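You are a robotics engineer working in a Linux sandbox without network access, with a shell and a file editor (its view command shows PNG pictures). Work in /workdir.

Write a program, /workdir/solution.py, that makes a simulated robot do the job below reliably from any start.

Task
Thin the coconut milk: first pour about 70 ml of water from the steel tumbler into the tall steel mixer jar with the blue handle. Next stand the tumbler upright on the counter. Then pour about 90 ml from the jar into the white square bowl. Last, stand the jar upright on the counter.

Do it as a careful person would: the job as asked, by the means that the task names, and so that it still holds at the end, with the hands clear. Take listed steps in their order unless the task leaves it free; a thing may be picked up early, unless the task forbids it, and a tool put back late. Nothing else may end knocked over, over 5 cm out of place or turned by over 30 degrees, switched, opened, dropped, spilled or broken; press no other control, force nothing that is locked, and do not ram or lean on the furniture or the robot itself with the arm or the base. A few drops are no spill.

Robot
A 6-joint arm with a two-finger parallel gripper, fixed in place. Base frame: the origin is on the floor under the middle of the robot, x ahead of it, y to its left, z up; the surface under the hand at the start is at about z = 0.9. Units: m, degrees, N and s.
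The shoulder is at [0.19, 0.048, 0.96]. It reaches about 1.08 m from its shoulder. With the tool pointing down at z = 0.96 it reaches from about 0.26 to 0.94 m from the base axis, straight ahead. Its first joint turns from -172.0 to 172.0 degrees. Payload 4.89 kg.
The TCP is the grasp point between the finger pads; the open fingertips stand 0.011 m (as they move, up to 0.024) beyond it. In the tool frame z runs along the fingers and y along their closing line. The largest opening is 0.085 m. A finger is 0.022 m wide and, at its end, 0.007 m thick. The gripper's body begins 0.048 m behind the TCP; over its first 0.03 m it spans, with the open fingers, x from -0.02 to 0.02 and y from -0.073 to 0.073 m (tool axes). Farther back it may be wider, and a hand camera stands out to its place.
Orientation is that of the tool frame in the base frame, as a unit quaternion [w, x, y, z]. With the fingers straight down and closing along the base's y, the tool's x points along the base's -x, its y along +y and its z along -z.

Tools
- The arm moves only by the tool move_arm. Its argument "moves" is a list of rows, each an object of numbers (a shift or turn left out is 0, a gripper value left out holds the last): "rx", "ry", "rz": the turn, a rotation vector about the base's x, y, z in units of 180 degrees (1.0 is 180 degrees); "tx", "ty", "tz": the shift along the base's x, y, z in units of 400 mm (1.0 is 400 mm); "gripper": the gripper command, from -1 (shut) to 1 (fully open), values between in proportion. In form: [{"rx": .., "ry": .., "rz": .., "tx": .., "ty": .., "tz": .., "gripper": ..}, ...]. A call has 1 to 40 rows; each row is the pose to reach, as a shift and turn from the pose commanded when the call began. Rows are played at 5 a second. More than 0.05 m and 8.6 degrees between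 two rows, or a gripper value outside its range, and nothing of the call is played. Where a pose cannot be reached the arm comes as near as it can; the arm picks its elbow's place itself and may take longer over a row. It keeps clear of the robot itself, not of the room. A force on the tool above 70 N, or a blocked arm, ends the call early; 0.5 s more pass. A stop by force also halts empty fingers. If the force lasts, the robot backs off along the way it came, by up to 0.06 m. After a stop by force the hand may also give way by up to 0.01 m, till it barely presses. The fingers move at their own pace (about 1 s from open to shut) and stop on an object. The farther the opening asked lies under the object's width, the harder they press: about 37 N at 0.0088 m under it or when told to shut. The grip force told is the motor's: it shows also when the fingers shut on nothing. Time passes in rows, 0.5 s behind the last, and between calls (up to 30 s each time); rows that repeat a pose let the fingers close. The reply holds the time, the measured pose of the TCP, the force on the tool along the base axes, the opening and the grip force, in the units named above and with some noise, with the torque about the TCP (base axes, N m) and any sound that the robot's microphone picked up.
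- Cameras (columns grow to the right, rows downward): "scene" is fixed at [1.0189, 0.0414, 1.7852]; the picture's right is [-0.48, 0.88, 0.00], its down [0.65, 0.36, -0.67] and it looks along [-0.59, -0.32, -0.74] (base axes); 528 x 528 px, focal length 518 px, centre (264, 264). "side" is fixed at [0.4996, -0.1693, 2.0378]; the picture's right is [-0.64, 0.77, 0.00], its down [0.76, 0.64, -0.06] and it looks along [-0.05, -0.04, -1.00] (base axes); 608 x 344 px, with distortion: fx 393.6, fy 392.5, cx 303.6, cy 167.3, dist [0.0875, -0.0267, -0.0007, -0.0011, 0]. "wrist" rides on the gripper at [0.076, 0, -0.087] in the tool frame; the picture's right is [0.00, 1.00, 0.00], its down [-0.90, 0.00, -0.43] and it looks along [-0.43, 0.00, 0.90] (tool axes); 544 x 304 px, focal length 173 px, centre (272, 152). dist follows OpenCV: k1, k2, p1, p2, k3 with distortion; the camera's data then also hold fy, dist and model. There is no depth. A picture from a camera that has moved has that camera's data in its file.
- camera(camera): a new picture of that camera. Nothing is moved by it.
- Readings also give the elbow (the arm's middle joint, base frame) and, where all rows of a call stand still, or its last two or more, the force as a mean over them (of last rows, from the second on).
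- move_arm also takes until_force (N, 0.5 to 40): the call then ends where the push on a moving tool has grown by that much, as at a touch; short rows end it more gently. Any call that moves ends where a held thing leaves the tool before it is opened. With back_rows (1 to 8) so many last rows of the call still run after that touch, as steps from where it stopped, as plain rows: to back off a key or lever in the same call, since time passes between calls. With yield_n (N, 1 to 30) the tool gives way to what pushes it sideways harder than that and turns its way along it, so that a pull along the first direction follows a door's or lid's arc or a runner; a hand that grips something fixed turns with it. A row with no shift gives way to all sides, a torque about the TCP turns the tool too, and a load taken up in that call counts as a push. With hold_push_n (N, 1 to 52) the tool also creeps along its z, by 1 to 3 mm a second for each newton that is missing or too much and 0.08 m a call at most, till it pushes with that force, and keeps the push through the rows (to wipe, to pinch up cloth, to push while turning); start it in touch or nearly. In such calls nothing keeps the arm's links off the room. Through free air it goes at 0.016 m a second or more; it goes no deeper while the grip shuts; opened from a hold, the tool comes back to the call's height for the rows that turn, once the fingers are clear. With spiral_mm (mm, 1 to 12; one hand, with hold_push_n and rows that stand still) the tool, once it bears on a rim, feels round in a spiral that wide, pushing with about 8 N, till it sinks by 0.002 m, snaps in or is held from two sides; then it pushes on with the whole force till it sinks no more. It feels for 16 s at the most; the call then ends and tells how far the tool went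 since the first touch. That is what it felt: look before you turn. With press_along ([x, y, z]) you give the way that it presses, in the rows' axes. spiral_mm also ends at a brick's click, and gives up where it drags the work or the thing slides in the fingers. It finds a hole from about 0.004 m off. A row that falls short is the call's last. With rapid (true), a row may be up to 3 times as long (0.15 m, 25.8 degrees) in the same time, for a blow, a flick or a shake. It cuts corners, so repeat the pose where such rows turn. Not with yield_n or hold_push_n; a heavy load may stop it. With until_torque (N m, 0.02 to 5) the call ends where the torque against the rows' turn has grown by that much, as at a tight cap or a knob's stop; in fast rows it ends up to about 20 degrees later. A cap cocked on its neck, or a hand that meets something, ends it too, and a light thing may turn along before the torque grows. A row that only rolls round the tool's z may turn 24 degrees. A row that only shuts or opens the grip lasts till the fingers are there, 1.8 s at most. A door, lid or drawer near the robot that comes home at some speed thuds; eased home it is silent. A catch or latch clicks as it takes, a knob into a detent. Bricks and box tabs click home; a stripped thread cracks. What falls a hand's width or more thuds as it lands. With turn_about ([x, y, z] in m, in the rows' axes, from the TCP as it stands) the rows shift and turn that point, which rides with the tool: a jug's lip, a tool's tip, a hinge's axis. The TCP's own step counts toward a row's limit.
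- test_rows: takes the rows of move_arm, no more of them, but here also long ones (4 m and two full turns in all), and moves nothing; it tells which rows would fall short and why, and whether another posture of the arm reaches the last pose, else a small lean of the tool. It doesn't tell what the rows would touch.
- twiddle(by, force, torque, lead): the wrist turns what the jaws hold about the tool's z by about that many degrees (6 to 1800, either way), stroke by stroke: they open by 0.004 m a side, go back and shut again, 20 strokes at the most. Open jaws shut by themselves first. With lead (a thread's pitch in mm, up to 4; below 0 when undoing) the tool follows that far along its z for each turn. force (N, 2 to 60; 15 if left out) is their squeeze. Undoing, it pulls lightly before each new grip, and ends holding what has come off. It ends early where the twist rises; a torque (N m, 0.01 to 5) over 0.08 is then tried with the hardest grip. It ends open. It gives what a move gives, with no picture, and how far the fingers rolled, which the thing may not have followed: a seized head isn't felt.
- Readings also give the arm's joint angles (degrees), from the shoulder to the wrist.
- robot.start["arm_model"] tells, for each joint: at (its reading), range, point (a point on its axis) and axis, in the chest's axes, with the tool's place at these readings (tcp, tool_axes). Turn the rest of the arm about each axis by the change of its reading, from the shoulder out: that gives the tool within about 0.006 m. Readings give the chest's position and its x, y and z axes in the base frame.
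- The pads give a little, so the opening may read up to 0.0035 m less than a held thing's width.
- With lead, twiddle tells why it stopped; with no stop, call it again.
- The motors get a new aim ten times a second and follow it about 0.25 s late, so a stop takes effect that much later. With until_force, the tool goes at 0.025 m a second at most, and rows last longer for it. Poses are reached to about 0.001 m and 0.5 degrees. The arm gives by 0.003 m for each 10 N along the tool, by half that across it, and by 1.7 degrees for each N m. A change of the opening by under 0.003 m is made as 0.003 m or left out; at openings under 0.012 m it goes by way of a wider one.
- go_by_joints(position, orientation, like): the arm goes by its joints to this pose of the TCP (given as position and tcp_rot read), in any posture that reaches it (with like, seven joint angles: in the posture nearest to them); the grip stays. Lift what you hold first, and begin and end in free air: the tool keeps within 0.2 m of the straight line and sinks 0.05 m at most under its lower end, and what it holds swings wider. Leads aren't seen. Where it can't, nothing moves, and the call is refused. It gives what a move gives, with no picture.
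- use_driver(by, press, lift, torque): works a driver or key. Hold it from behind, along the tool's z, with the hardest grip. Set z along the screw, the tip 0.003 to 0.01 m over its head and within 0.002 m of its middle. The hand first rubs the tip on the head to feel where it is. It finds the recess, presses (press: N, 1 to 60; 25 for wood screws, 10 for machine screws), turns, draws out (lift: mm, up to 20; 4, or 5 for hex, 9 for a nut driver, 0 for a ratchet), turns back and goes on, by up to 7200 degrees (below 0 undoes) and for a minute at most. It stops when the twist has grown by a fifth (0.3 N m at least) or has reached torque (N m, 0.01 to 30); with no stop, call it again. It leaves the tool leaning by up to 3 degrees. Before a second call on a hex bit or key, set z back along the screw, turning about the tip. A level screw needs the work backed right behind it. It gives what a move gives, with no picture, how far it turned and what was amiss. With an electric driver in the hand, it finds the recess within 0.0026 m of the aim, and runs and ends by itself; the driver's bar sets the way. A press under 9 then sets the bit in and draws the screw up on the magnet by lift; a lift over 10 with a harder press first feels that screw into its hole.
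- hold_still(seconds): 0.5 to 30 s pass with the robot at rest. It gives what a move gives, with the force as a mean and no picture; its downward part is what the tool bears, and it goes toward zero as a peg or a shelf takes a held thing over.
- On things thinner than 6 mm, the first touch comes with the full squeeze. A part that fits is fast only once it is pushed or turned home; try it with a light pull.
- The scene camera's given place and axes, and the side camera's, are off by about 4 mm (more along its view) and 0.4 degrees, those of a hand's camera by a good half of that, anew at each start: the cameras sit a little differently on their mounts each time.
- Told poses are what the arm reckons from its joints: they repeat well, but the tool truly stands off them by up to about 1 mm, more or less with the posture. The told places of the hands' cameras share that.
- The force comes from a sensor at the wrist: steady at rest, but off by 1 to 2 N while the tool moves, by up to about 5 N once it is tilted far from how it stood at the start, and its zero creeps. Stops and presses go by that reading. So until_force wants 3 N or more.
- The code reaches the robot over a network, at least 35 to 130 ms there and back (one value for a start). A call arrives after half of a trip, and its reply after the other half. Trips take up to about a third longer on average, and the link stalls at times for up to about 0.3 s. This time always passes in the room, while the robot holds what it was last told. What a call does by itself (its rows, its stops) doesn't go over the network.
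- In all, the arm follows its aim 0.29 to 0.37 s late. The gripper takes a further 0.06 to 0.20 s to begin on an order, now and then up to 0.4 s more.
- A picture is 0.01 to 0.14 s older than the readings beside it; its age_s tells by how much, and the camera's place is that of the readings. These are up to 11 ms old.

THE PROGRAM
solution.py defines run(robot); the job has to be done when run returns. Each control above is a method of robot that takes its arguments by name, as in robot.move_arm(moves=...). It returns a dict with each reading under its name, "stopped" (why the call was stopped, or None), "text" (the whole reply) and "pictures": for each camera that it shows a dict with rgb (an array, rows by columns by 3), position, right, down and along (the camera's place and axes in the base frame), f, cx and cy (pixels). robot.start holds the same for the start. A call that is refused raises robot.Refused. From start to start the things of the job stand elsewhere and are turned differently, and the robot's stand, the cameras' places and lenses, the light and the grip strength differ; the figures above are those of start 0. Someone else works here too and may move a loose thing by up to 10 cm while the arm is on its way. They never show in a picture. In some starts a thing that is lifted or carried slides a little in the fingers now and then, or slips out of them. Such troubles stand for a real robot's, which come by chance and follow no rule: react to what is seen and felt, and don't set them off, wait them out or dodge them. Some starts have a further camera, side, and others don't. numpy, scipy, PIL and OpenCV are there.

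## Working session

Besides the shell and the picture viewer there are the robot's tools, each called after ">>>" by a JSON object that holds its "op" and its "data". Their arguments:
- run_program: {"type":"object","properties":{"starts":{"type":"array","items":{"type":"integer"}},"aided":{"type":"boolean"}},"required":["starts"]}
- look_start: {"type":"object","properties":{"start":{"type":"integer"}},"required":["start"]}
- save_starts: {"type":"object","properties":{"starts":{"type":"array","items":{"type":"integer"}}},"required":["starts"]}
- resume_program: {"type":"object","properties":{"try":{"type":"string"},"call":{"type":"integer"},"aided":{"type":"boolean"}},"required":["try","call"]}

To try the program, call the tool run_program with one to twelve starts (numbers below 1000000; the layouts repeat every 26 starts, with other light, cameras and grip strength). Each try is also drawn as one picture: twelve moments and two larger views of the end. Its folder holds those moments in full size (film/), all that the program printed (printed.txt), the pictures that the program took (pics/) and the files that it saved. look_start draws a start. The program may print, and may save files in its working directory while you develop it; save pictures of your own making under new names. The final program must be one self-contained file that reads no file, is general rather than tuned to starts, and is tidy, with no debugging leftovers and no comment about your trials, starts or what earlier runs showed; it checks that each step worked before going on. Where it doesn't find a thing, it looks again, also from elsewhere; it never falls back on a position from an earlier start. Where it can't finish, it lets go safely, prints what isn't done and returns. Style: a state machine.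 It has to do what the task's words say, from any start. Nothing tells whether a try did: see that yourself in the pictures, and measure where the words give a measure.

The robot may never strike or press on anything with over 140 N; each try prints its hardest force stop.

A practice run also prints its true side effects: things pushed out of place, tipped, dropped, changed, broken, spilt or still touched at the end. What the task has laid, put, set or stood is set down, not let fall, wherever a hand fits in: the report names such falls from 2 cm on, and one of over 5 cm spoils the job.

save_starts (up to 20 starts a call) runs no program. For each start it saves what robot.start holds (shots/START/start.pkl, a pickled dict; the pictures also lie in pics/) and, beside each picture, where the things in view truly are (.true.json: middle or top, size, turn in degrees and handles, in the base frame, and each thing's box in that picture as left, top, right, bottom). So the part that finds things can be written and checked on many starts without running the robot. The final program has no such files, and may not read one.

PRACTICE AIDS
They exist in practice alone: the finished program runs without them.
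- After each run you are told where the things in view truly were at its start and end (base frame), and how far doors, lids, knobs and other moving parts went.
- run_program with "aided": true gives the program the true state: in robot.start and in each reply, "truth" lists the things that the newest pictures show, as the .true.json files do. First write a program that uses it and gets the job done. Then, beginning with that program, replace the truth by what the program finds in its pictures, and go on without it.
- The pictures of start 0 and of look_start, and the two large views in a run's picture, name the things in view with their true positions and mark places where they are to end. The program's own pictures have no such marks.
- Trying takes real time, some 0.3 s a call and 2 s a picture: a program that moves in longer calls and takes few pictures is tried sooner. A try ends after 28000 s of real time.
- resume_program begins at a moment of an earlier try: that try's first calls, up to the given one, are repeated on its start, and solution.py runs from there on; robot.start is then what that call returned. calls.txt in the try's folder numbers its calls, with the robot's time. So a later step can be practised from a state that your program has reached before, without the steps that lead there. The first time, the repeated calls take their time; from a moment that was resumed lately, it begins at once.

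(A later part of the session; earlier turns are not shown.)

>>> {"op": "run_program", "data": {"starts": [9,0]}}

```text
start 9: the program ran to its end; ended at 159 s after 79 calls; force stops 0; side effects: none; picture: runs/013_start9/film.png
truly, at the start (base frame, m): steel tumbler middle [0.382, -0.602, 0.953], turned 53.0 degrees; mixer jar middle [0.518, -0.331, 1.008], turned 94.0 degrees; black granite counter top [0.8, -0.35, 0.9], turned -90.0 degrees; square bowl middle [0.741, -0.133, 0.932], turned -79.0 degrees
truly, at the end (base frame, m): steel tumbler middle [0.382, -0.603, 0.953], turned 53.0 degrees; mixer jar middle [0.519, -0.33, 1.008], turned 95.0 degrees; black granite counter top [0.8, -0.35, 0.9], turned -90.0 degrees; square bowl middle [0.741, -0.133, 0.932], turned -79.0 degrees
truly, parts that move: top right counter unit drawer slides from 0 (shut) to 475 (open) mm: 0 at the start, 0 to 0 on the way, 0 at the end
measure tumbler full 161.5 model 161.5 poured 0.0
measure tumbler full 161.5 model 87.3 poured 64.0
Poured about 64 ml from the tumbler into the jar; the tumbler stands upright.
measure jar full 511.5 model 511.5 poured 0.0
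measure jar full 511.5 model 406.4 poured 101.0
check_bowl jar full 504.8 model 406.4 poured 94.2
Poured about 94 ml from the jar into the bowl; the jar stands upright.

start 0: the program ran to its end; ended at 174 s after 90 calls; force stops 0; side effects: none; picture: runs/013_start0/film.png
truly, at the start (base frame, m): steel tumbler middle [0.487, -0.556, 0.953], turned -9.0 degrees; mixer jar middle [0.43, -0.236, 1.008], turned -175.0 degrees; black granite counter top [0.8, -0.35, 0.9], turned -90.0 degrees; square bowl middle [0.741, -0.133, 0.932], turned -79.0 degrees
truly, at the end (base frame, m): steel tumbler middle [0.487, -0.557, 0.953], turned -5.0 degrees; mixer jar middle [0.43, -0.238, 1.008], turned -174.0 degrees; black granite counter top [0.8, -0.35, 0.9], turned -90.0 degrees; square bowl middle [0.741, -0.133, 0.932], turned -79.0 degrees
truly, parts that move: mixer speed dial turns from 0 (shut) to 105 (open) degrees: -0 at the start, -0 to -0 on the way, -0 at the end
measure tumbler full 204.0 model 204.0 poured 0.0
measure tumbler full 204.0 model 131.5 poured 60.5
measure tumbler full 204.0 model 123.1 poured 67.5
Poured about 68 ml from the tumbler into the jar; the tumbler stands upright.
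measure jar full 508.5 model 508.5 poured 0.0
measure jar full 508.5 model 403.6 poured 99.5
check_bowl jar full 505.5 model 403.6 poured 96.5
Poured about 96 ml from the jar into the bowl; the jar stands upright.
```

```bash
cd /workdir && ls && wc -l main.py && sed -n 1,400p main.py
```

```text
build.py
c1.py
c10.py
c2.py
c3.py
c4.py
c5.py
c6.py
c7.py
c8.py
c9.py
col.py
crop.py
dev
ed.py
fitp.py
main.py
mock.py
mont.py
pics
runs
shots
show.py
solution.py
start0
summ.py
t1.py
t2.py
t3.py
t4.py
t5.py
t_find.py
t_follow.py
t_plan.py
t_rand.py
t_sight.py
tv.py
view
zoom.py
1098 main.py
"""Thins the coconut milk: water from the tumbler into the jar, then from the jar into the bowl.

The vessels are found, and followed in the fingers, by matching their outlines to the edges in
the pictures. What a vessel holds is read from the shoreline of its liquid, and a model of the
flow over the lip gives the tilt that lets out the wanted amount. Poses are 4 x 4 matrices. A
vessel's frame has its origin in the middle of the rim, z up its axis and x toward the lip.
"""
import itertools

import cv2
import numpy as np
from scipy.spatial.transform import Rotation

DEG = np.pi / 180
X, Y, Z = np.eye(3)
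COUNTER = 0.9
COUNTER_AREA = ((0.25, -1.0), (1.05, 0.45))
ROW_SECONDS = 0.2
ROWS_PER_CALL = 40


class Trouble(Exception):
    """A step did not work as it should."""


# ---------------------------------------------------------------- geometry

def unit(vectors):
    return vectors / np.linalg.norm(vectors, axis=-1, keepdims=True)


def dot(a, b):
    return (a * b).sum(-1)


def heading(angle):
    return np.stack([np.cos(angle), np.sin(angle), np.zeros_like(angle, float)], -1)


def bearing(vector):
    return np.arctan2(vector[..., 1], vector[..., 0])


def spread_out(vector):
    """The horizontal length of a vector."""
    return np.hypot(vector[..., 0], vector[..., 1])


def ease(t):
    t = np.clip(t, 0, 1)
    return t * t * (3 - 2 * t)


def frame(shift=(0, 0, 0), turn=(0, 0, 0)):
    """Poses from shifts and rotation vectors."""
    shift, turn = np.broadcast_arrays(np.array(shift, float), np.array(turn, float))
    poses = np.zeros(shift.shape[:-1] + (4, 4))
    turns = Rotation.from_rotvec(turn.reshape(-1, 3).copy()).as_matrix()
    poses[..., :3, :3] = turns.reshape(shift.shape + (3,))
    poses[..., :3, 3] = shift
    poses[..., 3, 3] = 1
    return poses


def place_of(pose):
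    return pose[..., :3, 3]


def turn_of(pose):
    return Rotation.from_matrix(pose[..., :3, :3]).as_rotvec()


def between(a, b):
    """Pose b in the frame of pose a."""
    return np.linalg.inv(a) @ b


def apart(a, b):
    """The distance and the angle between poses."""
    step = between(a, b)
    return np.linalg.norm(place_of(step), axis=-1), np.linalg.norm(turn_of(step), axis=-1)


def shares_of(step, shares):
    """Parts of a step from one pose to another."""
    return frame(shares[:, None] * place_of(step), shares[:, None] * turn_of(step))


def transform(poses, points):
    """All of the points under each of the poses."""
    moved = points.reshape(-1, 3) @ poses[..., :3, :3].swapaxes(-1, -2) + poses[..., None, :3, 3]
    return moved.reshape(poses.shape[:-2] + points.shape)


def pointing(azimuth, pitch):
    """The tool pitched down toward an azimuth, with its camera on the upper side."""
    return frame(turn=azimuth * Z) @ frame(turn=(np.pi / 2 + pitch) * Y) @ frame(turn=np.pi * Z)


def dashes(points, directions):
    """Short line segments through the points."""
    return np.stack([points - 2e-4 * directions, points + 2e-4 * directions], -2)


def links(points):
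    """The line segments of a closed curve."""
    return np.stack([points, np.roll(points, 1, -2)], -2)


def compass(count):
    return heading((np.arange(count) + 0.5) * 2 * np.pi / count)


# ---------------------------------------------------------------- the vessels

class Vessel:
    """Lengths are in m and amounts in ml."""
    pose = None
    inspected = False
    yaws = (0.0,)
    yaw_spread = 0.0

    def standing(self, xy, yaw=0.0):
        places = np.concatenate([xy, np.full(np.shape(xy)[:-1] + (1,), self.top)], -1)
        return frame(places, yaw * Z)

    def could_be_at(self, view, poses):
        return np.ones(len(poses), bool)

    def level(self, tilt, amounts):
        levels = np.linspace(-self.depth - 0.01, 0, 300)
        return np.interp(amounts, self.amount(tilt, levels), levels)

    def surroundings(self):
        """The area within which someone may have moved it."""
        return place_of(self.pose)[:2] + np.array([[-0.13], [0.13]])

    def obstacles(self):
        """Upright cylinders round the vessel, as x, y, top and radius."""
        return [(*place_of(self.pose), self.radius)]


class Cone(Vessel):
    """A round vessel. From the rim down, its outer radius (wall) narrows by slope and its inner
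    radius (bore) by taper. Hoops are circles that show on the outside, as radius and depth."""

    def rim(self, count=32):
        return links(self.radius * compass(count))

    def outline(self, eye):
        """The edges that show from a point in the vessel's frame."""
        out = compass(96)
        along = np.cross(Z, out)
        bead = (self.radius - self.bead) * out - 0.7 * self.bead * Z
        parts = [dashes(bead + self.bead * unit(np.cross(along, eye - bead)), along),
                 dashes(self.mouth * out, along)]
        wall_at_eye = self.wall + self.slope * eye[2]
        for radius, depth in self.hoops:
            parts.append(dashes(radius * out - depth * Z, along)[out @ eye > wall_at_eye])
        if wall_at_eye < spread_out(eye):
            z = -self.depth * np.linspace(0.3, 0.97, 16)[:, None]
            for side in (-1, 1):
                flank = heading(bearing(eye) + side * np.arccos(wall_at_eye / spread_out(eye)))
                parts.append(dashes((self.wall + self.slope * z) * flank + z * Z,
                                    self.slope * flank + Z))
        return np.concatenate(parts)

    def amount(self, tilt, level):
        """What the tilted vessel holds up to a level above the middle of its rim."""
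        tilt, level = np.maximum(tilt, 0.01)[..., None], np.asarray(level)[..., None]
        z = -self.depth * (np.arange(200) + 0.5) / 200
        r = self.bore + self.taper * z
        cut = np.clip((level - z * np.cos(tilt)) / (r * np.sin(tilt)), -1, 1)
        areas = r * r * (np.arccos(-cut) + cut * np.sqrt(1 - cut * cut))
        return 1e6 * self.depth * areas.mean(-1)

    def capacity(self, tilt):
        return self.amount(tilt, -self.mouth * np.sin(tilt))

    def brimming_tilt(self, amount):
        tilts = np.arange(88, 0, -0.5) * DEG
        return np.interp(amount, self.capacity(tilts), tilts)

    def outflow(self, amount, tilts):
        """What runs over the lip, as over a weir, while the vessel goes through rows of tilts."""
        left = np.full(tilts.shape[1:], amount, float)
        for room in self.capacity(tilts):
            excess = np.maximum(left - room, 0)
            left -= excess - excess / (1 + self.weir * ROW_SECONDS * excess)
        return amount - left

    def shore(self, up, levels, eye):
        """The liquid's edge for each level, and which parts of it show through the mouth."""
        out = compass(240)
        z = (levels[:, None] - self.bore * out @ up) / (self.taper * out @ up + up[2])
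        points = (self.bore + self.taper * z)[..., None] * out + z[..., None] * Z
        crossing = eye + (points - eye) * (eye[2] / (eye[2] - np.minimum(z, 0)))[..., None]
        shows = (z < -0.001) & (z > -self.depth) & (spread_out(crossing) < self.mouth - 0.0015)
        return links(points), shows

    def hides(self, eye, points):
        """Which points lie behind the vessel, all in its frame."""
        way = eye + np.linspace(0, 1, 60)[:, None, None] * (points - eye)
        within = (way[..., 2] < 0.003) & (way[..., 2] > -self.height)
        return (within & (spread_out(way) < self.radius + 0.002)).any(0)

    def pouring(self, target, azimuth, tilts):
        """Poses that keep the lip over the target and the body just clear of what is below."""
        tilts = np.asarray(tilts, float)[..., None]
        ahead, height = self.lip_course(tilts, target.top)
        lip = place_of(target.pose) * (1, 1, 0) + ahead * heading(azimuth) + height * Z
        return frame(lip, azimuth * Z) @ frame(turn=tilts * Y) @ frame(-self.radius * X)

    def foot_below_lip(self, tilts):
        return self.height * np.cos(tilts) - (self.radius - self.hoops[-1][0]) * np.sin(tilts)


class Tumbler(Cone):
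    name = "tumbler"
    height, radius, bead, mouth = 0.105, 0.0377, 0.0, 0.0357
    wall, slope = 0.037, 0.06
    bore, taper, depth = 0.0328, 0.02, 0.102
    hoops = ((0.031, 0.1),)
    top = COUNTER + height
    fills = (75, 280)
    weir, film, gauge_error = 0.02, 3, 0
    opening, gaps = 1.0, (0.06, 0.078)
    standoffs = ((0.10, 0.08), (0.075, 0.0))
    landing_force = 4
    gauge_tilt, brink, cutoff, steepest = 22 * DEG, 7 * DEG, 12 * DEG, 80 * DEG
    asides = np.arange(-60, 121, 10) * DEG

    def grips(self, outward):
        """Ways to take it, as the tool in its frame, its yaw and a cost: round the middle."""
        grip = frame(-0.05 * Z) @ pointing(0, 28 * DEG) @ frame(-0.006 * Z)
        return [(grip, outward + aside * DEG, abs(aside) / 500) for aside in range(-70, 71, 10)]

    def lip_course(self, tilts, rim):
        clearance = np.interp(tilts, (35 * DEG, 55 * DEG), (0.045, 0.012))
        ahead = np.interp(tilts, (30 * DEG, 50 * DEG), (-0.025, 0.012))
        return ahead, rim + np.maximum(clearance + self.foot_below_lip(tilts), 0.035)


class Jar(Cone):
    name = "jar"
    height, radius, bead, mouth = 0.215, 0.072, 0.0019, 0.0691
    wall, slope = 0.0713, 0.09
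    bore, taper, depth = 0.0695, 0.076, 0.157
    hoops = ((0.061, 0.164), (0.052, 0.215))
    top = COUNTER + height
    fills = (150, 1200)
    weir, film, gauge_error = 0.011, 2, 16
    opening, gaps = 0.0, (0.0012, 0.011)
    standoffs = ((0.08, 0.0),)
    landing_force = 10
    gauge_tilt, brink, cutoff, steepest = 0.0, 6 * DEG, 7 * DEG, 71 * DEG
    asides = np.arange(-20, 81, 10) * DEG

    def grips(self, outward):
        """Ways to take it: by the rim, opposite the lip and next to the handle, which is
        best out of the camera's view."""
        handle, ways = bearing(self.pose[:3, 0]), []
        on_wall = frame((-0.066, 0, -0.024)) @ pointing(0, 85.5 * DEG)
        for side, lean, beside in itertools.product((-90, 90), (-10, 0, 15, 30), (-45, 45)):
            grip = on_wall @ frame(turn=side * DEG * Z) @ frame(turn=lean * DEG * Y)
            in_view = grip[1, 0] * beside > 0
            ways.append((grip, handle + (180 + beside) * DEG, abs(lean) / 50 + 0.3 * in_view))
        return ways

    def lip_course(self, tilts, rim):
        clearance = np.interp(tilts, (0, 50 * DEG), (0.06, 0.025))
        over_counter = COUNTER + clearance + self.foot_below_lip(tilts)
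        over_rim = rim + 0.012 + 0.085 / np.tan(np.maximum(tilts, 45 * DEG) + self.slope)
        return np.interp(tilts, (0, 50 * DEG), (-0.11, -0.008)), np.maximum(over_counter, over_rim)

    def obstacles(self):
        return super().obstacles() + [(*transform(self.pose, np.array([0.105, 0, -0.01])), 0.025)]

    def find_handle(self, view):
        """Turns the jar's frame toward its blue handle, given a view from above."""
        angles = np.arange(0, 360, 3) * DEG
        patch = np.array(list(itertools.product((0.088, 0.1, 0.112), (-0.012, 0, 0.012), [-0.02])))
        poses = frame(place_of(self.pose), angles[:, None] * Z)
        red, green, blue = view.colours(transform(poses, patch)).T
        share = (blue > 1.25 * red + 12).mean(0)
        if share.max() < 0.5:
            return False
        near = np.cos(angles - angles[share.argmax()]) > 0.85
        self.pose = frame(place_of(self.pose), bearing((share * near) @ heading(angles)) * Z)
        return True


class Bowl(Vessel):
    name = "bowl"
    radius, depth = 0.082, 0.054
    top = COUNTER + 0.058
    content = 0.0
    yaws = np.arange(0, 180, 12) * DEG
    yaw_spread = 4 * DEG

    @staticmethod
    def ring(inset, z, count=96):
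        """A rounded rectangle that lies so far inside the rim's outer edge."""
        out = compass(count)
        a, b, r = 0.0676 - inset, 0.0623 - inset, 0.024 - 0.38 * inset
        c, s = np.abs(out[:, 0]), np.abs(out[:, 1])
        to_hub, past_hub = (a - r) * c + (b - r) * s, (a - r) * s - (b - r) * c
        corner = to_hub + np.sqrt(np.maximum(r * r - past_hub ** 2, 0))
        reach = np.where(a * s < (b - r) * c, a / c, np.where(b * c < (a - r) * s, b / s, corner))
        return reach[..., None] * out + np.asarray(z)[..., None] * Z

    @staticmethod
    def inset(z):
        return 0.0075 - 0.357 * z

    def rim(self, count=32):
        return links(self.ring(0, -0.001, count))

    def outline(self, eye):
        floor, shows = self.shore(Z, self.level(0, [max(self.content, 18)]), eye)
        return np.concatenate([links(self.ring(0, -0.001)), links(self.ring(0.0075, -0.001, 48)),
                               floor[shows][::2]])

    def could_be_at(self, view, poses):
        colours = view.colours(transform(poses, 0.048 * compass(8)))
        white = (colours.min(-1) > 70) & (colours.min(-1) > 0.7 * colours.max(-1))
        return white.mean(-1) > 0.7

    def amount(self, tilt, level):
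        z = np.linspace(-self.depth, level, 20)
        inset = self.inset(z)
        areas = 4 * (0.0676 - inset) * (0.0623 - inset) - (4 - np.pi) * (0.024 - 0.38 * inset) ** 2
        return 1e6 * (level + self.depth) * areas.mean(0)

    def shore(self, up, levels, eye):
        z = levels[:, None]
        points = self.ring(self.inset(z), z)
        crossing = eye + (points - eye) * (eye[2] / (eye[2] - z))[..., None]
        return links(points), (np.abs(crossing[..., :2]) < (0.058, 0.053)).all(-1)


# ---------------------------------------------------------------- seeing

class View:
    """One picture with its camera. A support is a measure, up to about 1, of how well
    the picture's edges bear out some lines."""

    def __init__(self, picture, mount=np.eye(4)):
        self.rgb = np.asarray(picture["rgb"], np.float32)
        axes = np.column_stack([picture["right"], picture["down"], picture["along"]])
        self.told = frame(picture["position"], Rotation.from_matrix(axes).as_rotvec())
        self.pose = self.told @ mount
        self.focal = np.float32([picture["f"], picture.get("fy") or picture["f"]])
        self.centre = np.float32([picture["cx"], picture["cy"]]) - 0.5
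        self.distortion = picture.get("dist")
        self.edge_maps = {0: self.thin_edges()}

    def thin_edges(self):
        """Edges at double size, as their strength times cosine and sine of twice their angle."""
        image = cv2.resize(np.sqrt(self.rgb + 8), None, fx=2, fy=2, interpolation=cv2.INTER_CUBIC)
        image = cv2.GaussianBlur(4 * image, (0, 0), 1.3)
        planes = np.dstack([image.mean(2), 0.35 * (image[..., 0] - image[..., 2])])
        doubled = ((cv2.Sobel(planes, -1, 1, 0) + 1j * cv2.Sobel(planes, -1, 0, 1)) ** 2).sum(2)
        slope = np.sqrt(doubled)
        size = np.abs(slope)
        crest = cv2.Canny(np.int16(200 * slope.real), np.int16(200 * slope.imag), 1, 1,
                          L2gradient=True) > 0
        doubled *= crest / ((size + 3) * (np.maximum(abs(slope.real), abs(slope.imag)) + 1e-6))
        return np.dstack([doubled.real, doubled.imag]).astype(np.float32)

    def pixels(self, points):
        camera = np.float32(self.pose)
        rays = (np.float32(points) - place_of(camera)) @ camera[:3, :3]
        flat = rays[..., :2] / np.maximum(rays[..., 2:], 1e-3)
        if self.distortion is not None:
            k1, k2, _, _, k3 = np.float32(self.distortion)
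            r2 = np.minimum(dot(flat, flat), 1.5)[..., None]
            flat = flat * (1 + r2 * (k1 + r2 * (k2 + r2 * k3)))
        return flat * self.focal + self.centre

    def shows(self, points):
        pixels = self.pixels(points)
        return ((pixels > 0) & (pixels < self.rgb.shape[1::-1])).all(-1)

    @staticmethod
    def sample(image, pixels):
        rows = pixels.reshape(-1, pixels.shape[-2], 2)
        parts = [cv2.remap(image, rows[i:i + 30000], None, cv2.INTER_LINEAR)
                 for i in range(0, len(rows), 30000)]
        return np.concatenate(parts).reshape(pixels.shape[:-1] + (-1,))

    def colours(self, points):
        return self.sample(self.rgb, self.pixels(points))

    def support(self, lines, blur):
        if blur not in self.edge_maps:
            self.edge_maps[blur] = 5 * blur * cv2.GaussianBlur(self.edge_maps[0], (0, 0), 2 * blur)
        start, end = self.pixels(lines[..., 0, :]), self.pixels(lines[..., 1, :])
        edges = self.sample(self.edge_maps[blur], start + end + 0.5)
        u, v = np.moveaxis(end - start, -1, 0)
```

```bash
cd /workdir && sed -n 400,760p main.py
```

```text
        u, v = np.moveaxis(end - start, -1, 0)
        return (edges[..., 0] * (v * v - u * u) - edges[..., 1] * 2 * u * v) / (u * u + v * v + 1e-9)

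    def match(self, poses, lines, blur):
        return self.support(transform(np.float32(poses), np.float32(lines)), blur).mean(-1)

    def eye_in(self, pose):
        return place_of(between(pose, self.pose))

    def refine(self, vessel, pose, spread, blurs, seed=0):
        """The best supported pose near a guess, by an ever narrower random search."""
        lines = vessel.outline(self.eye_in(pose))
        random = np.random.default_rng(seed)
        mean, scatter = np.zeros(6), np.diag(spread)
        for blur in blurs:
            steps = mean + random.standard_normal((160, 6)) @ scatter
            supports = self.match(pose @ frame(steps[:, :3], steps[:, 3:]), lines, blur)
            best = steps[np.argsort(-supports)[:16]]
            offsets = best - (mean + best.mean(0)) / 2
            scatter = np.linalg.qr(np.vstack([0.23 * offsets, 0.39 * scatter]), mode="r")
            mean = best.mean(0)
        pose = pose @ frame(mean[:3], mean[3:])
        return float(self.match(pose, lines, blurs[-1])), pose

    def guesses(self, vessel, area, count):
        """The likeliest poses of a standing vessel within an area, by its rim alone."""
        (x0, y0), (x1, y1) = area
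        grid = np.mgrid[x0:x1:0.005, y0:y1:0.005].reshape(2, -1).T
        grid = grid[self.shows(place_of(vessel.standing(grid)))]
        if len(grid):
            grid = grid[vessel.could_be_at(self, vessel.standing(grid))]
        if not len(grid):
            return []
        poses = np.concatenate([vessel.standing(grid, yaw) for yaw in vessel.yaws])
        supports = self.match(poses, vessel.rim(), 3 if self.pose[2, 3] < vessel.top + 0.3 else 1.5)
        found = []
        while len(found) < count and supports.max() > 0:
            found.append(poses[supports.argmax()])
            supports[spread_out(place_of(poses) - place_of(found[-1])) < 0.02] = 0
        return found

    def settle(self, vessel, pose):
        """Refines a standing pose in a distant view."""
        spread = (0.004, 0.004, 0, 0, 0, vessel.yaw_spread)
        return self.refine(vessel, pose, spread, (1.5, 1.5, 0.8, 0.8))

    def pinpoint(self, vessel, pose):
        """Refines a standing pose in a close view, where the size tells the distance."""
        spread = (0.003, 0.003, 0.003, 0, 0, vessel.yaw_spread)
        blurs = (3, 3, 1.5, 1.5, 1.5, 0.8, 0.8, 0.8, 0.5, 0.5, 0.5)
        return best_of(self.refine(vessel, pose, spread, blurs[2 * k:], k) for k in range(2))

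    def follow(self, vessel, pose, grip):
        """The pose of a held vessel, which may have slid or swung between the pads."""
        def merit(fit):
            distance, angle = apart(pose, fit[1])
            return fit[0] - 2.5 * distance - 0.2 * angle

        slips = np.mgrid[-0.044:0.0441:0.004, -0.016:0.0401:0.004, -36:37:4].reshape(3, -1).T
        slips = frame(slips[:, :1] * X + slips[:, 1:2] * Z, slips[:, 2:] * DEG * Y)
        poses = pose @ grip @ slips @ np.linalg.inv(grip)
        poses = poses[between(poses, pose @ grip)[:, 2, 3] < 0.012]
        slipped = poses[np.argsort(-self.match(poses, vessel.rim(), 3))[:2]]
        spread = np.array([0.002, 0.002, 0.002, 0.02, 0.02, 0])
        blurs = (3, 3, 1.5, 1.5, 1.5, 0.8, 0.8, 0.8, 0.8, 0.5, 0.5, 0.5)
        fits = [self.refine(vessel, start, spread, blurs) for start in (pose, *slipped)]
        fits += [self.refine(vessel, start, spread / 2, blurs[3:], 1)
                 for start in (pose, max(fits, key=merit)[1])]
        return max(fits, key=merit)

    def misses(self, vessel, held, held_pose):
        """Tells whether a vessel's rim is absent where it should show beside a held one."""
        rim = transform(vessel.pose, vessel.rim(96))
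        behind = held.hides(self.eye_in(held_pose), transform(np.linalg.inv(held_pose), rim[:, 0]))
        free = self.shows(rim[:, 0]) & ~behind
        shifts = frame(np.mgrid[-8:9, -8:9, 0:1].reshape(3, -1).T / 1000)
        return free.mean() > 0.25 and self.match(shifts, rim[free], 0.8).max() < 0.35

    def shore_support(self, vessel, pose, amounts):
        """The support for each of some amounts of liquid in a vessel."""
        up = pose[2, :3]
        levels = vessel.level(np.arccos(min(up[2], 1)), amounts)
        lines, shows = vessel.shore(up, levels, self.eye_in(pose))
        lines = transform(pose, lines)
        lengths = shows * np.linalg.norm(np.diff(self.pixels(lines), axis=-2)[..., 0, :], axis=-1)
        return dot(self.support(lines, 0.8), lengths) / (lengths.sum(-1) + 20)


def best_of(fits):
    return max(fits, key=lambda fit: fit[0], default=(0.0, None))


class Eyes:
    """The cameras. Close looks also tell how the wrist camera truly sits on its mount."""
    CAMERA = np.array([0.076, 0, -0.087])
    SURE = 0.3

    def __init__(self, robot):
        self.robot = robot
        self.first = {name: View(picture) for name, picture in robot.start["pictures"].items()}
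        self.fixed = [name for name in self.first if name != "wrist"]
        self.mount = np.eye(4)
        self.equations = [(0.25 * axis, 0.0) for axis in (X, Y, Z)]
        self.sightings = {}

    def view(self, camera="wrist"):
        picture = self.robot.camera(camera=camera)["pictures"][camera]
        return View(picture, self.mount) if camera == "wrist" else View(picture)

    def fixed_views(self):
        return [self.view(camera) for camera in self.fixed]

    @staticmethod
    def appraise(vessel, views, guess):
        """How well distant views agree on a standing vessel near a guess, and its pose there."""
        fits = [view.settle(vessel, guess) for view in views if view.shows(place_of(guess))]
        return sum(max(support - 0.2, -0.05) for support, _ in fits), best_of(fits)[1]

    def search(self, vessel, views, area):
        """Merit and pose for the places in an area where a vessel may stand, the best first."""
        places = [self.appraise(vessel, views, guess)
                  for view in views for guess in view.guesses(vessel, area, 3)]
        return sorted((place for place in places if place[0] > 0.05), key=lambda place: -place[0])

    def shows_elsewhere(self, vessel):
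        """Tells whether the fixed cameras see a vessel best in a place where it newly appears."""
        for merit, pose in self.search(vessel, self.fixed_views(), vessel.surroundings())[:1]:
            if spread_out(place_of(pose) - place_of(vessel.pose)) > 0.025:
                before, _ = self.appraise(vessel, [self.first[name] for name in self.fixed], pose)
                return merit > max(before, 0.1) + 0.1
        return False

    def sight(self, vessel, view):
        """Updates a standing vessel's pose from a close view. Gives how far that moved it,
        or None where it is not to be seen."""
        was = place_of(vessel.pose)
        guesses = [vessel.pose] + view.guesses(vessel, vessel.surroundings(), 2)
        fits = [view.pinpoint(vessel, guess) for guess in guesses]
        support, pose = best_of(fit for fit in fits if abs(fit[1][2, 3] - vessel.top) < 0.016)
        if support < self.SURE:
            return None
        seen = between(view.pose, pose)
        self.calibrate(vessel, view.told[:3, :3], place_of(view.told @ seen))
        view.pose = view.told @ self.mount
        vessel.pose = vessel.standing(place_of(view.pose @ seen)[:2], bearing(pose[:3, 0]))
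        return spread_out(place_of(vessel.pose) - was)

    def calibrate(self, vessel, axes, place):
        """Shifts the mount so that rims lie at their height, and in one place from all sides."""
        self.equations.append((axes[2], vessel.top - place[2]))
        if vessel in self.sightings:
            earlier_axes, earlier_place = self.sightings[vessel]
            turned, moved = axes - earlier_axes, earlier_place - place
            if spread_out(moved - turned @ place_of(self.mount)) < 0.008 * np.linalg.norm(turned):
                self.equations += zip(turned[:2], moved[:2])
        self.sightings[vessel] = axes, place
        rows, values = map(np.array, zip(*self.equations))
        self.mount = frame(np.linalg.lstsq(rows, values, rcond=None)[0])


# ---------------------------------------------------------------- the arm

class Arm:
    """Moves the tool along planned paths, and keeps track of the pose last commanded."""
    SHOULDER = np.array([0.06, 0, 0.96])
    UPPER, FORE, OFFSET, WRIST, HAND = 0.425, 0.392, 0.134, 0.1, 0.242
    LOWEST = np.array([-170, -95, 2, -66, 12, -175]) * DEG
    HIGHEST = np.array([170, 112, 164, 273, 168, 175]) * DEG
    HAND_BALLS = np.array(
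        [(0, 0, -z, 0.044) for z in (0.085, 0.12, 0.16, 0.2, 0.24, 0.27)]
        + [(0.076, y, -0.1, 0.027) for y in (-0.025, 0, 0.025)]
        + [(0, side * y, z, radius) for side in (-1, 1) for y, z, radius in
           ((0.055, -0.055, 0.025), (0.052, -0.025, 0.018), (0.047, 0, 0.014))])

    def __init__(self, robot):
        self.robot = robot
        self.reading = robot.start
        self.pose = self.measured()

    def measured(self):
        turn = Rotation.from_quat(np.roll(self.reading["tcp_rot"], -1))
        return frame(self.reading["position"], turn.as_rotvec())

    def joints(self, poses):
        """The joint angles for tool poses, elbow up. Out of reach the elbow is straight."""
        x, z = poses[..., :3, 0], poses[..., :3, 2]
        wrist = place_of(poses) - self.HAND * z - self.SHOULDER
        q1 = bearing(wrist) - np.arcsin(self.OFFSET / np.maximum(spread_out(wrist), self.OFFSET))
        ahead, left = heading(q1), heading(q1 + np.pi / 2)
        dip = np.arctan2(-dot(z, ahead), -z[..., 2])
        link = np.cos(dip)[..., None] * ahead - np.sin(dip)[..., None] * Z
        end = wrist - self.WRIST * link
        bend = (dot(end, ahead) ** 2 + end[..., 2] ** 2 - self.UPPER ** 2 - self.FORE ** 2)
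        q3 = np.arccos(np.clip(bend / (2 * self.UPPER * self.FORE), -1, 1))
        q2 = (np.arctan2(dot(end, ahead), end[..., 2])
              - np.arctan2(self.FORE * np.sin(q3), self.UPPER + self.FORE * np.cos(q3)))
        q4 = (q2 + q3 - dip + 76 * DEG) % (2 * np.pi) - 76 * DEG
        q5 = np.arccos(np.clip(dot(z, left), -1, 1))
        q6 = np.arctan2(dot(x, np.cross(link, z)), -dot(x, link))
        return np.stack([q1, q2, q3, q4, q5, q6], -1)

    def skeleton(self, joints):
        """The tool's poses for rows of joint angles, and the limbs as ends and radius."""
        q1, q2, q3, q4, q5, q6 = joints.T[..., None]
        ahead, left = heading(q1[:, 0]), heading(q1[:, 0] + np.pi / 2)
        dip = q2 + q3 - q4
        link = np.cos(dip) * ahead - np.sin(dip) * Z
        elbow = self.SHOULDER + self.UPPER * (np.sin(q2) * ahead + np.cos(q2) * Z)
        end = elbow + self.FORE * (np.sin(q2 + q3) * ahead + np.cos(q2 + q3) * Z)
        wrist = end + self.OFFSET * left
        poses = (frame(wrist + self.WRIST * link, q1 * Z) @ frame(turn=dip * Y)
                 @ frame(turn=(np.pi / 2 - q5) * X) @ frame(turn=np.pi * Y)
                 @ frame(self.HAND * Z, q6 * Z))
        return poses, ((self.SHOULDER + 0.138 * left, elbow + 0.138 * left, 0.06),
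                       (elbow - 0.02 * left, elbow + 0.18 * left, 0.075),
                       (elbow, end, 0.05), (end, wrist, 0.048),
                       (wrist - 0.02 * link, wrist + 0.06 * link, 0.045))

    def clearance(self, joints, obstacles):
        """For each row of joint angles, the arm's distance from the counter and the obstacles."""
        poses, limbs = self.skeleton(joints)
        centres = np.concatenate([transform(poses, self.HAND_BALLS[:, :3])]
                                 + [np.linspace(a, b, 8, axis=1) for a, b, _ in limbs], 1)
        radii = np.concatenate([self.HAND_BALLS[:, 3]] + [[radius] * 8 for _, _, radius in limbs])
        distance = np.where(centres[..., 0] > COUNTER_AREA[0][0], centres[..., 2] - COUNTER, 1)
        for *top, radius in obstacles:
            beside, above = spread_out(centres - top) - radius, centres[..., 2] - top[2]
            distance = np.minimum(distance, np.hypot(np.maximum(beside, 0), np.maximum(above, 0)))
        return (distance - radii).min(1)

    def strain(self, poses, obstacles):
        """A cost for coming near joint limits and obstacles; infinite for an impossible path."""
        joints = self.joints(poses)
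        room = np.minimum(joints - self.LOWEST, self.HIGHEST - joints).min(0) / (30 * DEG)
        if room.min() < 0.1 or np.any(np.abs(np.diff(joints, axis=0)) > 100 * DEG):
            return np.inf
        room = np.append(room, self.clearance(joints, obstacles).min() / 0.04)
        return np.inf if room.min() < 0.1 else float((1 / np.minimum(room, 1) - 1).sum())

    def play(self, poses, gripper=None, **options):
        """One call with a row for each pose. Tells whether it ended at a touch."""
        rows = np.hstack([(place_of(poses) - place_of(self.pose)) / 0.4,
                          turn_of(poses @ np.linalg.inv(self.pose)) / np.pi])
        grip = {} if gripper is None else {"gripper": gripper}
        moves = [dict(zip(("tx", "ty", "tz", "rx", "ry", "rz"), row), **grip)
                 for row in rows.tolist()]
        try:
            self.reading = self.robot.move_arm(moves=moves, **options)
        except self.robot.Refused as refusal:
            raise Trouble(f"a move was refused ({refusal})") from refusal
        stopped = self.reading["stopped"]
        distance, angle = apart(self.measured(), poses[-1])
        short = distance > 0.015 or angle > 5 * DEG
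        self.pose = self.measured() if stopped or short else poses[-1]
        if stopped and "until_force" in options:
            return True
        if stopped or short:
            raise Trouble(stopped or "the arm fell short of its goal")
        return False

    def sweep(self, path, stride=0.045, twist=8 * DEG):
        """Merges into path(t) and follows it from 0 to 1, starting and stopping gently."""
        gap = between(path(np.zeros(1)), self.pose)

        def joined(t):
            return path(t) @ shares_of(gap, 1 - t)

        t = np.linspace(0, 1, 81)
        poses = joined(t)
        distance, angle = apart(poses[:-1], poses[1:])
        rows = np.append(0, np.cumsum(1.5 * np.maximum(distance / stride, angle / twist) + 1e-6))
        calls = int(np.ceil(max(rows[-1] / ROWS_PER_CALL, angle.sum() / (170 * DEG))))
        count = max(int(np.ceil(rows[-1] / calls)), 2)
        for call in range(calls):
            done = (call + ease(np.arange(1, count + 1) / count)) / calls
            self.play(joined(np.interp(done * rows[-1], rows, t)))

    def glide(self, goal, stride=0.025, twist=4 * DEG):
        self.sweep(lambda t: goal, stride, twist)

    def travel(self, goal, obstacles):
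        """Takes the empty hand to a pose by way of the joints, rising over the obstacles."""
        start, end = self.joints(self.pose), self.joints(goal)

        def course(t, rise):
            t = t[:, None]
            lifted = rise * ease(3 * np.minimum(t, 1 - t)) * np.array([0, -1, 0, -1, 0, 0])
            return start + ease(1.4 * t - 0.2) * (end - start) + lifted

        for rise in np.array([0, 8, 16, 28, 40]) * DEG:
            room = self.clearance(course(np.linspace(0, 1, 60), rise), obstacles)
            if room.min() > min(0.04, room[0] - 0.002, room[-1] - 0.002):
                return self.sweep(lambda t: self.skeleton(course(t, rise))[0])
        raise Trouble("there is no clear way for the arm")

    def set_fingers(self, opening):
        self.play(np.array([self.pose] * 2), opening)

    def wait(self, seconds):
        self.reading = self.robot.hold_still(seconds=seconds)

    def feel_down(self, depth, force):
        """Lowers the tool till it bears on something. Tells whether it did."""
        drops = np.linspace(0, -depth, min(int(depth / 0.003), ROWS_PER_CALL) + 1)[1:, None]
        return self.play(frame(drops * Z) @ self.pose, until_force=force)


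# ---------------------------------------------------------------- the job

class Pour:
    """One of the job's pours: what is asked, how the source is handled, and what is done."""

    def __init__(self, source, target, wanted):
        self.source, self.target, self.wanted = source, target, wanted
        self.planned_grip = self.grip = self.yaw = self.azimuth = None
        self.tilt = 0.0
        self.carried = False
        self.full = self.content = None
        self.poured = 0.0
        self.rounds = 0

    def missing(self):
        return self.wanted - self.poured

    def enough(self, doubt=0):
        return self.missing() < 0.12 * self.wanted + doubt

    def home(self):
        return frame(place_of(self.source.pose), self.yaw * Z)

    def standoffs(self):
        """The tool's stations on its way to the grip."""
        return [frame(up * Z) @ self.home() @ self.grip @ frame(-back * Z)
                for back, up in self.source.standoffs]

    def tilted(self, tilts):
        """The tool's poses with the source tilted over the target."""
        return self.source.pouring(self.target, self.azimuth, tilts) @ self.grip

    def tilt_at(self, tool):
        axis = (tool @ np.linalg.inv(self.grip))[:3, 2]
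        return np.arctan2(dot(axis, heading(self.azimuth)), axis[2])

    def carrying(self, t):
        """The tool's poses from above the source's place (0) to the target (1)."""
        t = np.asarray(t, float)[..., None]
        end = place_of(self.source.pouring(self.target, self.azimuth, 0))
        start = np.append(place_of(self.source.pose)[:2], end[2])
        yaw = self.yaw + t * (self.azimuth - self.yaw)
        return frame(start + t * (end - start), yaw * Z) @ self.grip

    def course(self):
        return np.concatenate([self.standoffs(), [self.home() @ self.grip],
                               self.carrying(np.linspace(0, 1, 10)),
                               self.tilted(np.linspace(0, self.source.steepest, 8))])

    def schedule(self):
        """Rows of tilts that let out what is missing: up, a pause, and briskly back."""
        source = self.source
        seconds = ROW_SECONDS * np.arange(1, 37)[:, None]
        wanted = self.missing() + (0 if self.rounds else source.film)
```

```bash
cd /workdir && sed -n 760,1200p main.py
```

```text
        wanted = self.missing() + (0 if self.rounds else source.film)
        rest = source.brimming_tilt(self.content - wanted) - source.cutoff

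        def tilts(peaks):
            up = self.tilt + (peaks - self.tilt) * ease((seconds / 5) ** 0.7)
            return up + (rest - peaks) * ease((seconds - 5.8) / 1.4)

        peaks = np.linspace(source.brimming_tilt(self.content), 90 * DEG, 100)
        peak = np.interp(wanted, source.outflow(self.content, tilts(peaks)), peaks)
        return tilts(peak)[:, 0]


class Job:
    """The state machine. Each state does one step, checks it, and gives the next state."""
    MOST_SETBACKS = 8
    MOST_ROUNDS = 4
    MOVED = 0.02

    def __init__(self, robot):
        self.arm, self.eyes = Arm(robot), Eyes(robot)
        self.resting_pose = self.arm.pose
        self.tumbler, self.jar, self.bowl = self.vessels = Tumbler(), Jar(), Bowl()
        self.pours = [Pour(self.tumbler, self.jar, 70), Pour(self.jar, self.bowl, 90)]
        self.at_source = False
        self.setbacks = 0

    @property
    def pour(self):
        return self.pours[0]

    def run(self):
        state = self.survey
        while state:
            try:
                state = state()
            except Trouble as trouble:
                print(f"Setback in '{state.__name__}': {trouble}.")
                self.setbacks += 1
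                state = self.recover if self.setbacks <= self.MOST_SETBACKS + 3 else self.give_up

    # -- helpers

    def obstacles(self, but=None):
        """The vessels, and the crowded back of the counter beyond the bowl."""
        known = [vessel for vessel in self.vessels if vessel.pose is not None]
        found = [part for vessel in known if vessel is not but for part in vessel.obstacles()]
        if self.bowl in known:
            found.append((self.bowl.pose[0, 3] + 10.1, self.bowl.pose[1, 3], COUNTER + 0.15, 10))
        return found

    def outward(self, vessel):
        return bearing(place_of(vessel.pose) - self.arm.SHOULDER)

    def look_down_on(self, spot, height, choice=0):
        """Takes the wrist camera above a spot. Later choices look from other sides."""
        now, options = self.arm.joints(self.arm.pose), []
        for azimuth, slant in itertools.product(np.arange(0, 360, 15) * DEG, (0, 20 * DEG)):
            camera = spot + height * (Z - np.tan(slant) * heading(azimuth))
            pose = frame(camera) @ pointing(azimuth, 78 * DEG - slant) @ frame(-Eyes.CAMERA)
            way = np.abs(self.arm.joints(pose) - now).max()
            options.append((way + 6 * slant + self.arm.strain(pose[None], self.obstacles()), pose))
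        options = sorted((option for option in options if option[0] < np.inf), key=lambda o: o[0])
        if not options:
            return None
        self.arm.travel(options[min(6 * choice, len(options) - 1)][1], self.obstacles())
        return self.eyes.view()

    def confirm(self, vessel, choice=0):
        """Looks at a vessel from close above. Gives the view, or None where it is not there."""
        for _ in range(3):
            height = 0.22 if vessel is self.jar else 0.2
            view = self.look_down_on(place_of(vessel.pose), height, choice)
            moved = self.eyes.sight(vessel, view) if view else None
            if moved is None:
                return None
            if moved < self.MOVED:
                vessel.inspected = vessel is not self.jar or vessel.find_handle(view)
                return view if vessel.inspected else None
        return None

    def find(self, vessel):
        """Looks for a vessel where it is thought to be, then from elsewhere all over the counter."""
        view = vessel.pose is not None and (self.confirm(vessel) or self.confirm(vessel, 1))
        if view:
            return view
        for azimuth in (-25, -55, 5, 35):
            spot = self.arm.SHOULDER + 0.55 * heading(azimuth * DEG)
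            views = [self.look_down_on(spot, 0.45)] + self.eyes.fixed_views()
            for _, pose in self.eyes.search(vessel, list(filter(None, views)), COUNTER_AREA)[:2]:
                vessel.pose = pose
                view = self.confirm(vessel)
                if view:
                    return view
        vessel.pose = None
        self.setbacks += 3
        raise Trouble(f"the {vessel.name} is nowhere seen standing upright")

    def holding(self):
        low, high = self.pour.source.gaps
        return low < self.arm.reading["finger_gap"] < high and self.arm.reading["finger_force"] > 5

    def see_grip(self):
        """Sees how the source sits in the fingers. Gives the view and the source's pose, or None."""
        pour = self.pour
        if not self.holding():
            raise Trouble(f"the {pour.source.name} is not in the fingers")
        for _ in range(2):
            view = self.eyes.view()
            expected = self.arm.pose @ np.linalg.inv(pour.grip)
            support, pose = view.follow(pour.source, expected, pour.grip)
            if support > 0.25:
                pour.grip = between(pose, self.arm.pose)
                return view, pose
        return None

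    def check_grip(self):
        seen = self.see_grip()
        if not seen:
            raise Trouble(f"the {self.pour.source.name} is not seen in the fingers")
        return seen

    def check_firm_grip(self):
        view, pose = self.check_grip()
        distance, angle = apart(self.pour.planned_grip, self.pour.grip)
        if distance > 0.018 or angle > 14 * DEG:
            raise Trouble(f"the {self.pour.source.name} has slid in the fingers")
        return view, pose

    def tilt_to(self, tilt):
        pour, start = self.pour, self.pour.tilt
        if tilt != start:
            self.arm.sweep(lambda t: pour.tilted(start + t * (tilt - start)), 0.018, 3.5 * DEG)
            pour.tilt = tilt

    def gauge(self, low, high):
        """Reads what the held source contains, or None where its shoreline does not show."""
        amounts = np.arange(max(low, 5), high, 0.5)
        for _ in range(2):
            self.arm.wait(2)
            view, pose = self.check_grip()
            views = [view, self.eyes.view(), self.eyes.view()]
            supports = np.array([v.shore_support(self.pour.source, pose, amounts) for v in views])
            readings = amounts[supports.argmax(1)]
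            if np.ptp(readings) < 0.03 * readings.mean():
                break
        return float(np.median(readings)) if supports.max(1).mean() > 0.15 else None

    # -- states

    def survey(self):
        for vessel in self.vessels:
            places = self.eyes.search(vessel, self.eyes.first.values(), COUNTER_AREA)
            vessel.pose = places[0][1] if places else None
        return self.inspect

    def inspect(self):
        for vessel in (self.pour.target, self.pour.source):
            if not vessel.inspected:
                self.find(vessel)
        return self.plan

    def plan(self):
        """Picks the grip and the direction of the pour. The source keeps to the open part of the
        counter, which lies toward the robot and the tumbler."""
        pour, options = self.pour, []
        obstacles = self.obstacles(but=pour.source)
        side = np.sign(self.outward(pour.target) - self.outward(self.tumbler))
        for grip, yaw, cost in pour.source.grips(self.outward(pour.source)):
            for aside in side * pour.source.asides:
                swing = (self.outward(pour.target) + aside - yaw) % (2 * np.pi)
                for turn in (swing, swing - 2 * np.pi):
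                    pour.grip, pour.yaw, pour.azimuth = grip, yaw, yaw + turn
                    strain = self.arm.strain(pour.course(), obstacles)
                    detour = 0.05 * abs(turn) + max(abs(aside) - 60 * DEG, 0)
                    options.append((cost + strain + detour, grip, yaw, yaw + turn))
        cost, pour.grip, pour.yaw, pour.azimuth = min(options, key=lambda option: option[0])
        if cost == np.inf:
            raise Trouble(f"the arm cannot bring the {pour.source.name} to the {pour.target.name}")
        pour.planned_grip, pour.tilt = pour.grip, 0.0
        return self.reach

    def reach(self):
        """Closes in on the source, looking again at every station."""
        pour, source = self.pour, self.pour.source
        self.arm.travel(pour.standoffs()[0], self.obstacles())
        self.arm.set_fingers(source.opening)
        for station in range(len(source.standoffs) + 1):
            if station:
                self.at_source = True
                self.arm.glide((pour.standoffs() + [pour.home() @ pour.grip])[station])
            moved = self.eyes.sight(source, self.eyes.view())
            if moved is None or moved > self.MOVED:
                raise Trouble(f"the {source.name} is no longer where it was")
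        if moved > 0.002:
            self.arm.glide(pour.home() @ pour.grip)
        return self.grasp

    def grasp(self):
        self.eyes.sightings.pop(self.pour.source, None)
        self.arm.set_fingers(-1.0)
        if not self.holding():
            self.arm.wait(0.5)
        if not self.holding():
            raise Trouble(f"the fingers missed the {self.pour.source.name}")
        return self.lift

    def lift(self):
        rise = self.pour.carrying(0)[2, 3] - self.arm.pose[2, 3]
        self.arm.glide(self.pour.carrying(0), stride=rise / 9)
        self.check_firm_grip()
        return self.carry

    def carry(self):
        self.pour.carried = True
        self.arm.sweep(self.pour.carrying, 0.03, 6 * DEG)
        self.check_firm_grip()
        return self.measure if self.pour.content is None else self.aim

    def measure(self):
        """Reads what the source holds, and so how much has left it."""
        pour, source = self.pour, self.pour.source
        self.tilt_to(source.gauge_tilt)
        span = (pour.full - 1.6 * pour.wanted, pour.full + 15) if pour.full else source.fills
        left = self.gauge(*span) or pour.content
        if left is None:
            raise Trouble(f"no liquid is seen in the {source.name}")
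        pour.full, pour.content = pour.full or left, pour.content or left
        pour.poured = pour.full - left - source.film if pour.rounds else 0.0
        done = pour.enough(source.gauge_error) or pour.rounds >= self.MOST_ROUNDS
        return self.bring_back if done else self.aim

    def aim(self):
        """Tilts till the liquid is near the lip, and makes sure that the target is still below."""
        pour, source, target = self.pour, self.pour.source, self.pour.target
        moved = self.eyes.shows_elsewhere(target)
        if not moved:
            self.tilt_to(source.brimming_tilt(pour.content) - source.brink)
            view, pose = self.check_firm_grip()
            moved = view.misses(target, source, pose)
        if moved:
            raise Trouble(f"the {target.name} is no longer where it was")
        return self.tip

    def tip(self):
        pour = self.pour
        tilts, content = pour.schedule(), pour.content
        gap = between(pour.tilted(pour.tilt), self.arm.pose)
        pour.content, pour.rounds = None, pour.rounds + 1
        self.arm.play(pour.tilted(tilts) @ shares_of(gap, 1 - ease(np.arange(len(tilts)) / 8)))
        pour.tilt = tilts[-1]
        self.check_grip()
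        swing = pour.tilt_at(self.arm.pose) - pour.tilt
        pour.content = content - float(pour.source.outflow(content, tilts + swing))
        return self.measure

    def bring_back(self):
        pour = self.pour
        self.tilt_to(0.0)
        if pour.carried:
            t = np.linspace(0, 1, 50)
            distance, angle = apart(pour.carrying(t), self.arm.pose)
            start = t[np.argmin(distance + 0.1 * angle)]
            self.arm.sweep(lambda s: pour.carrying(start * (1 - s)), 0.03, 6 * DEG)
            pour.carried = False
        return self.set_down

    def set_down(self):
        pour = self.pour
        height = 0.012 if self.see_grip() else 0.05
        self.arm.glide(frame(height * Z) @ pour.home() @ pour.grip)
        if not self.arm.feel_down(height + 0.02, pour.source.landing_force):
            raise Trouble(f"the {pour.source.name} did not meet the counter")
        return self.release

    def release(self):
        source = self.pour.source
        self.arm.set_fingers(source.opening)
        start = self.arm.pose
        for back, up in reversed(source.standoffs):
            self.arm.glide(frame(up * Z) @ start @ frame(-back * Z))
        self.at_source = self.pour.carried = False
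        return self.check_standing

    def check_standing(self):
        pour = self.pour
        moved = self.eyes.sight(pour.source, self.eyes.view())
        if moved is None or moved > self.MOVED:
            self.find(pour.source)
        return self.check_bowl if pour.target is self.bowl and pour.rounds else self.review

    def check_bowl(self):
        pour, bowl = self.pour, self.bowl
        bowl.content = pour.poured
        view = self.confirm(bowl) or self.confirm(bowl, 1)
        if view:
            amounts = np.arange(0, 250, 0.5)
            supports = view.shore_support(bowl, view.pinpoint(bowl, bowl.pose)[1], amounts)
            if supports.max() > 0.3:
                bowl.content = 0.75 * amounts[supports.argmax()] + 0.25 * pour.poured
                pour.full += bowl.content - pour.poured
                pour.poured = bowl.content
        return self.review

    def review(self):
        pour = self.pour
        if not pour.enough():
            spent = pour.rounds >= self.MOST_ROUNDS or self.setbacks > self.MOST_SETBACKS
            return self.give_up if spent else self.inspect
        print(f"Poured about {pour.poured:.0f} ml from the {pour.source.name} into the "
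              f"{pour.target.name}; the {pour.source.name} stands upright.")
        self.pours.pop(0)
        return self.inspect if self.pours else self.retire

    def retire(self):
        self.arm.travel(self.resting_pose, self.obstacles())

    def recover(self):
        """Puts down what is held, and has everything looked at afresh."""
        if not self.pours:
            return None
        for vessel in self.vessels:
            vessel.inspected = False
        if self.at_source and self.holding():
            if self.pour.carried:
                tilt = self.pour.tilt_at(self.arm.pose)
                self.pour.tilt = tilt if tilt > 10 * DEG else 0.0
            return self.bring_back
        if self.at_source:
            return self.release
        return self.inspect if self.setbacks <= self.MOST_SETBACKS else self.give_up

    def give_up(self):
        for pour in self.pours:
            print(f"Not done: {pour.wanted} ml from the {pour.source.name} into the "
                  f"{pour.target.name} (about {pour.poured:.0f} ml are poured).")


def run(robot):
    Job(robot).run()
```

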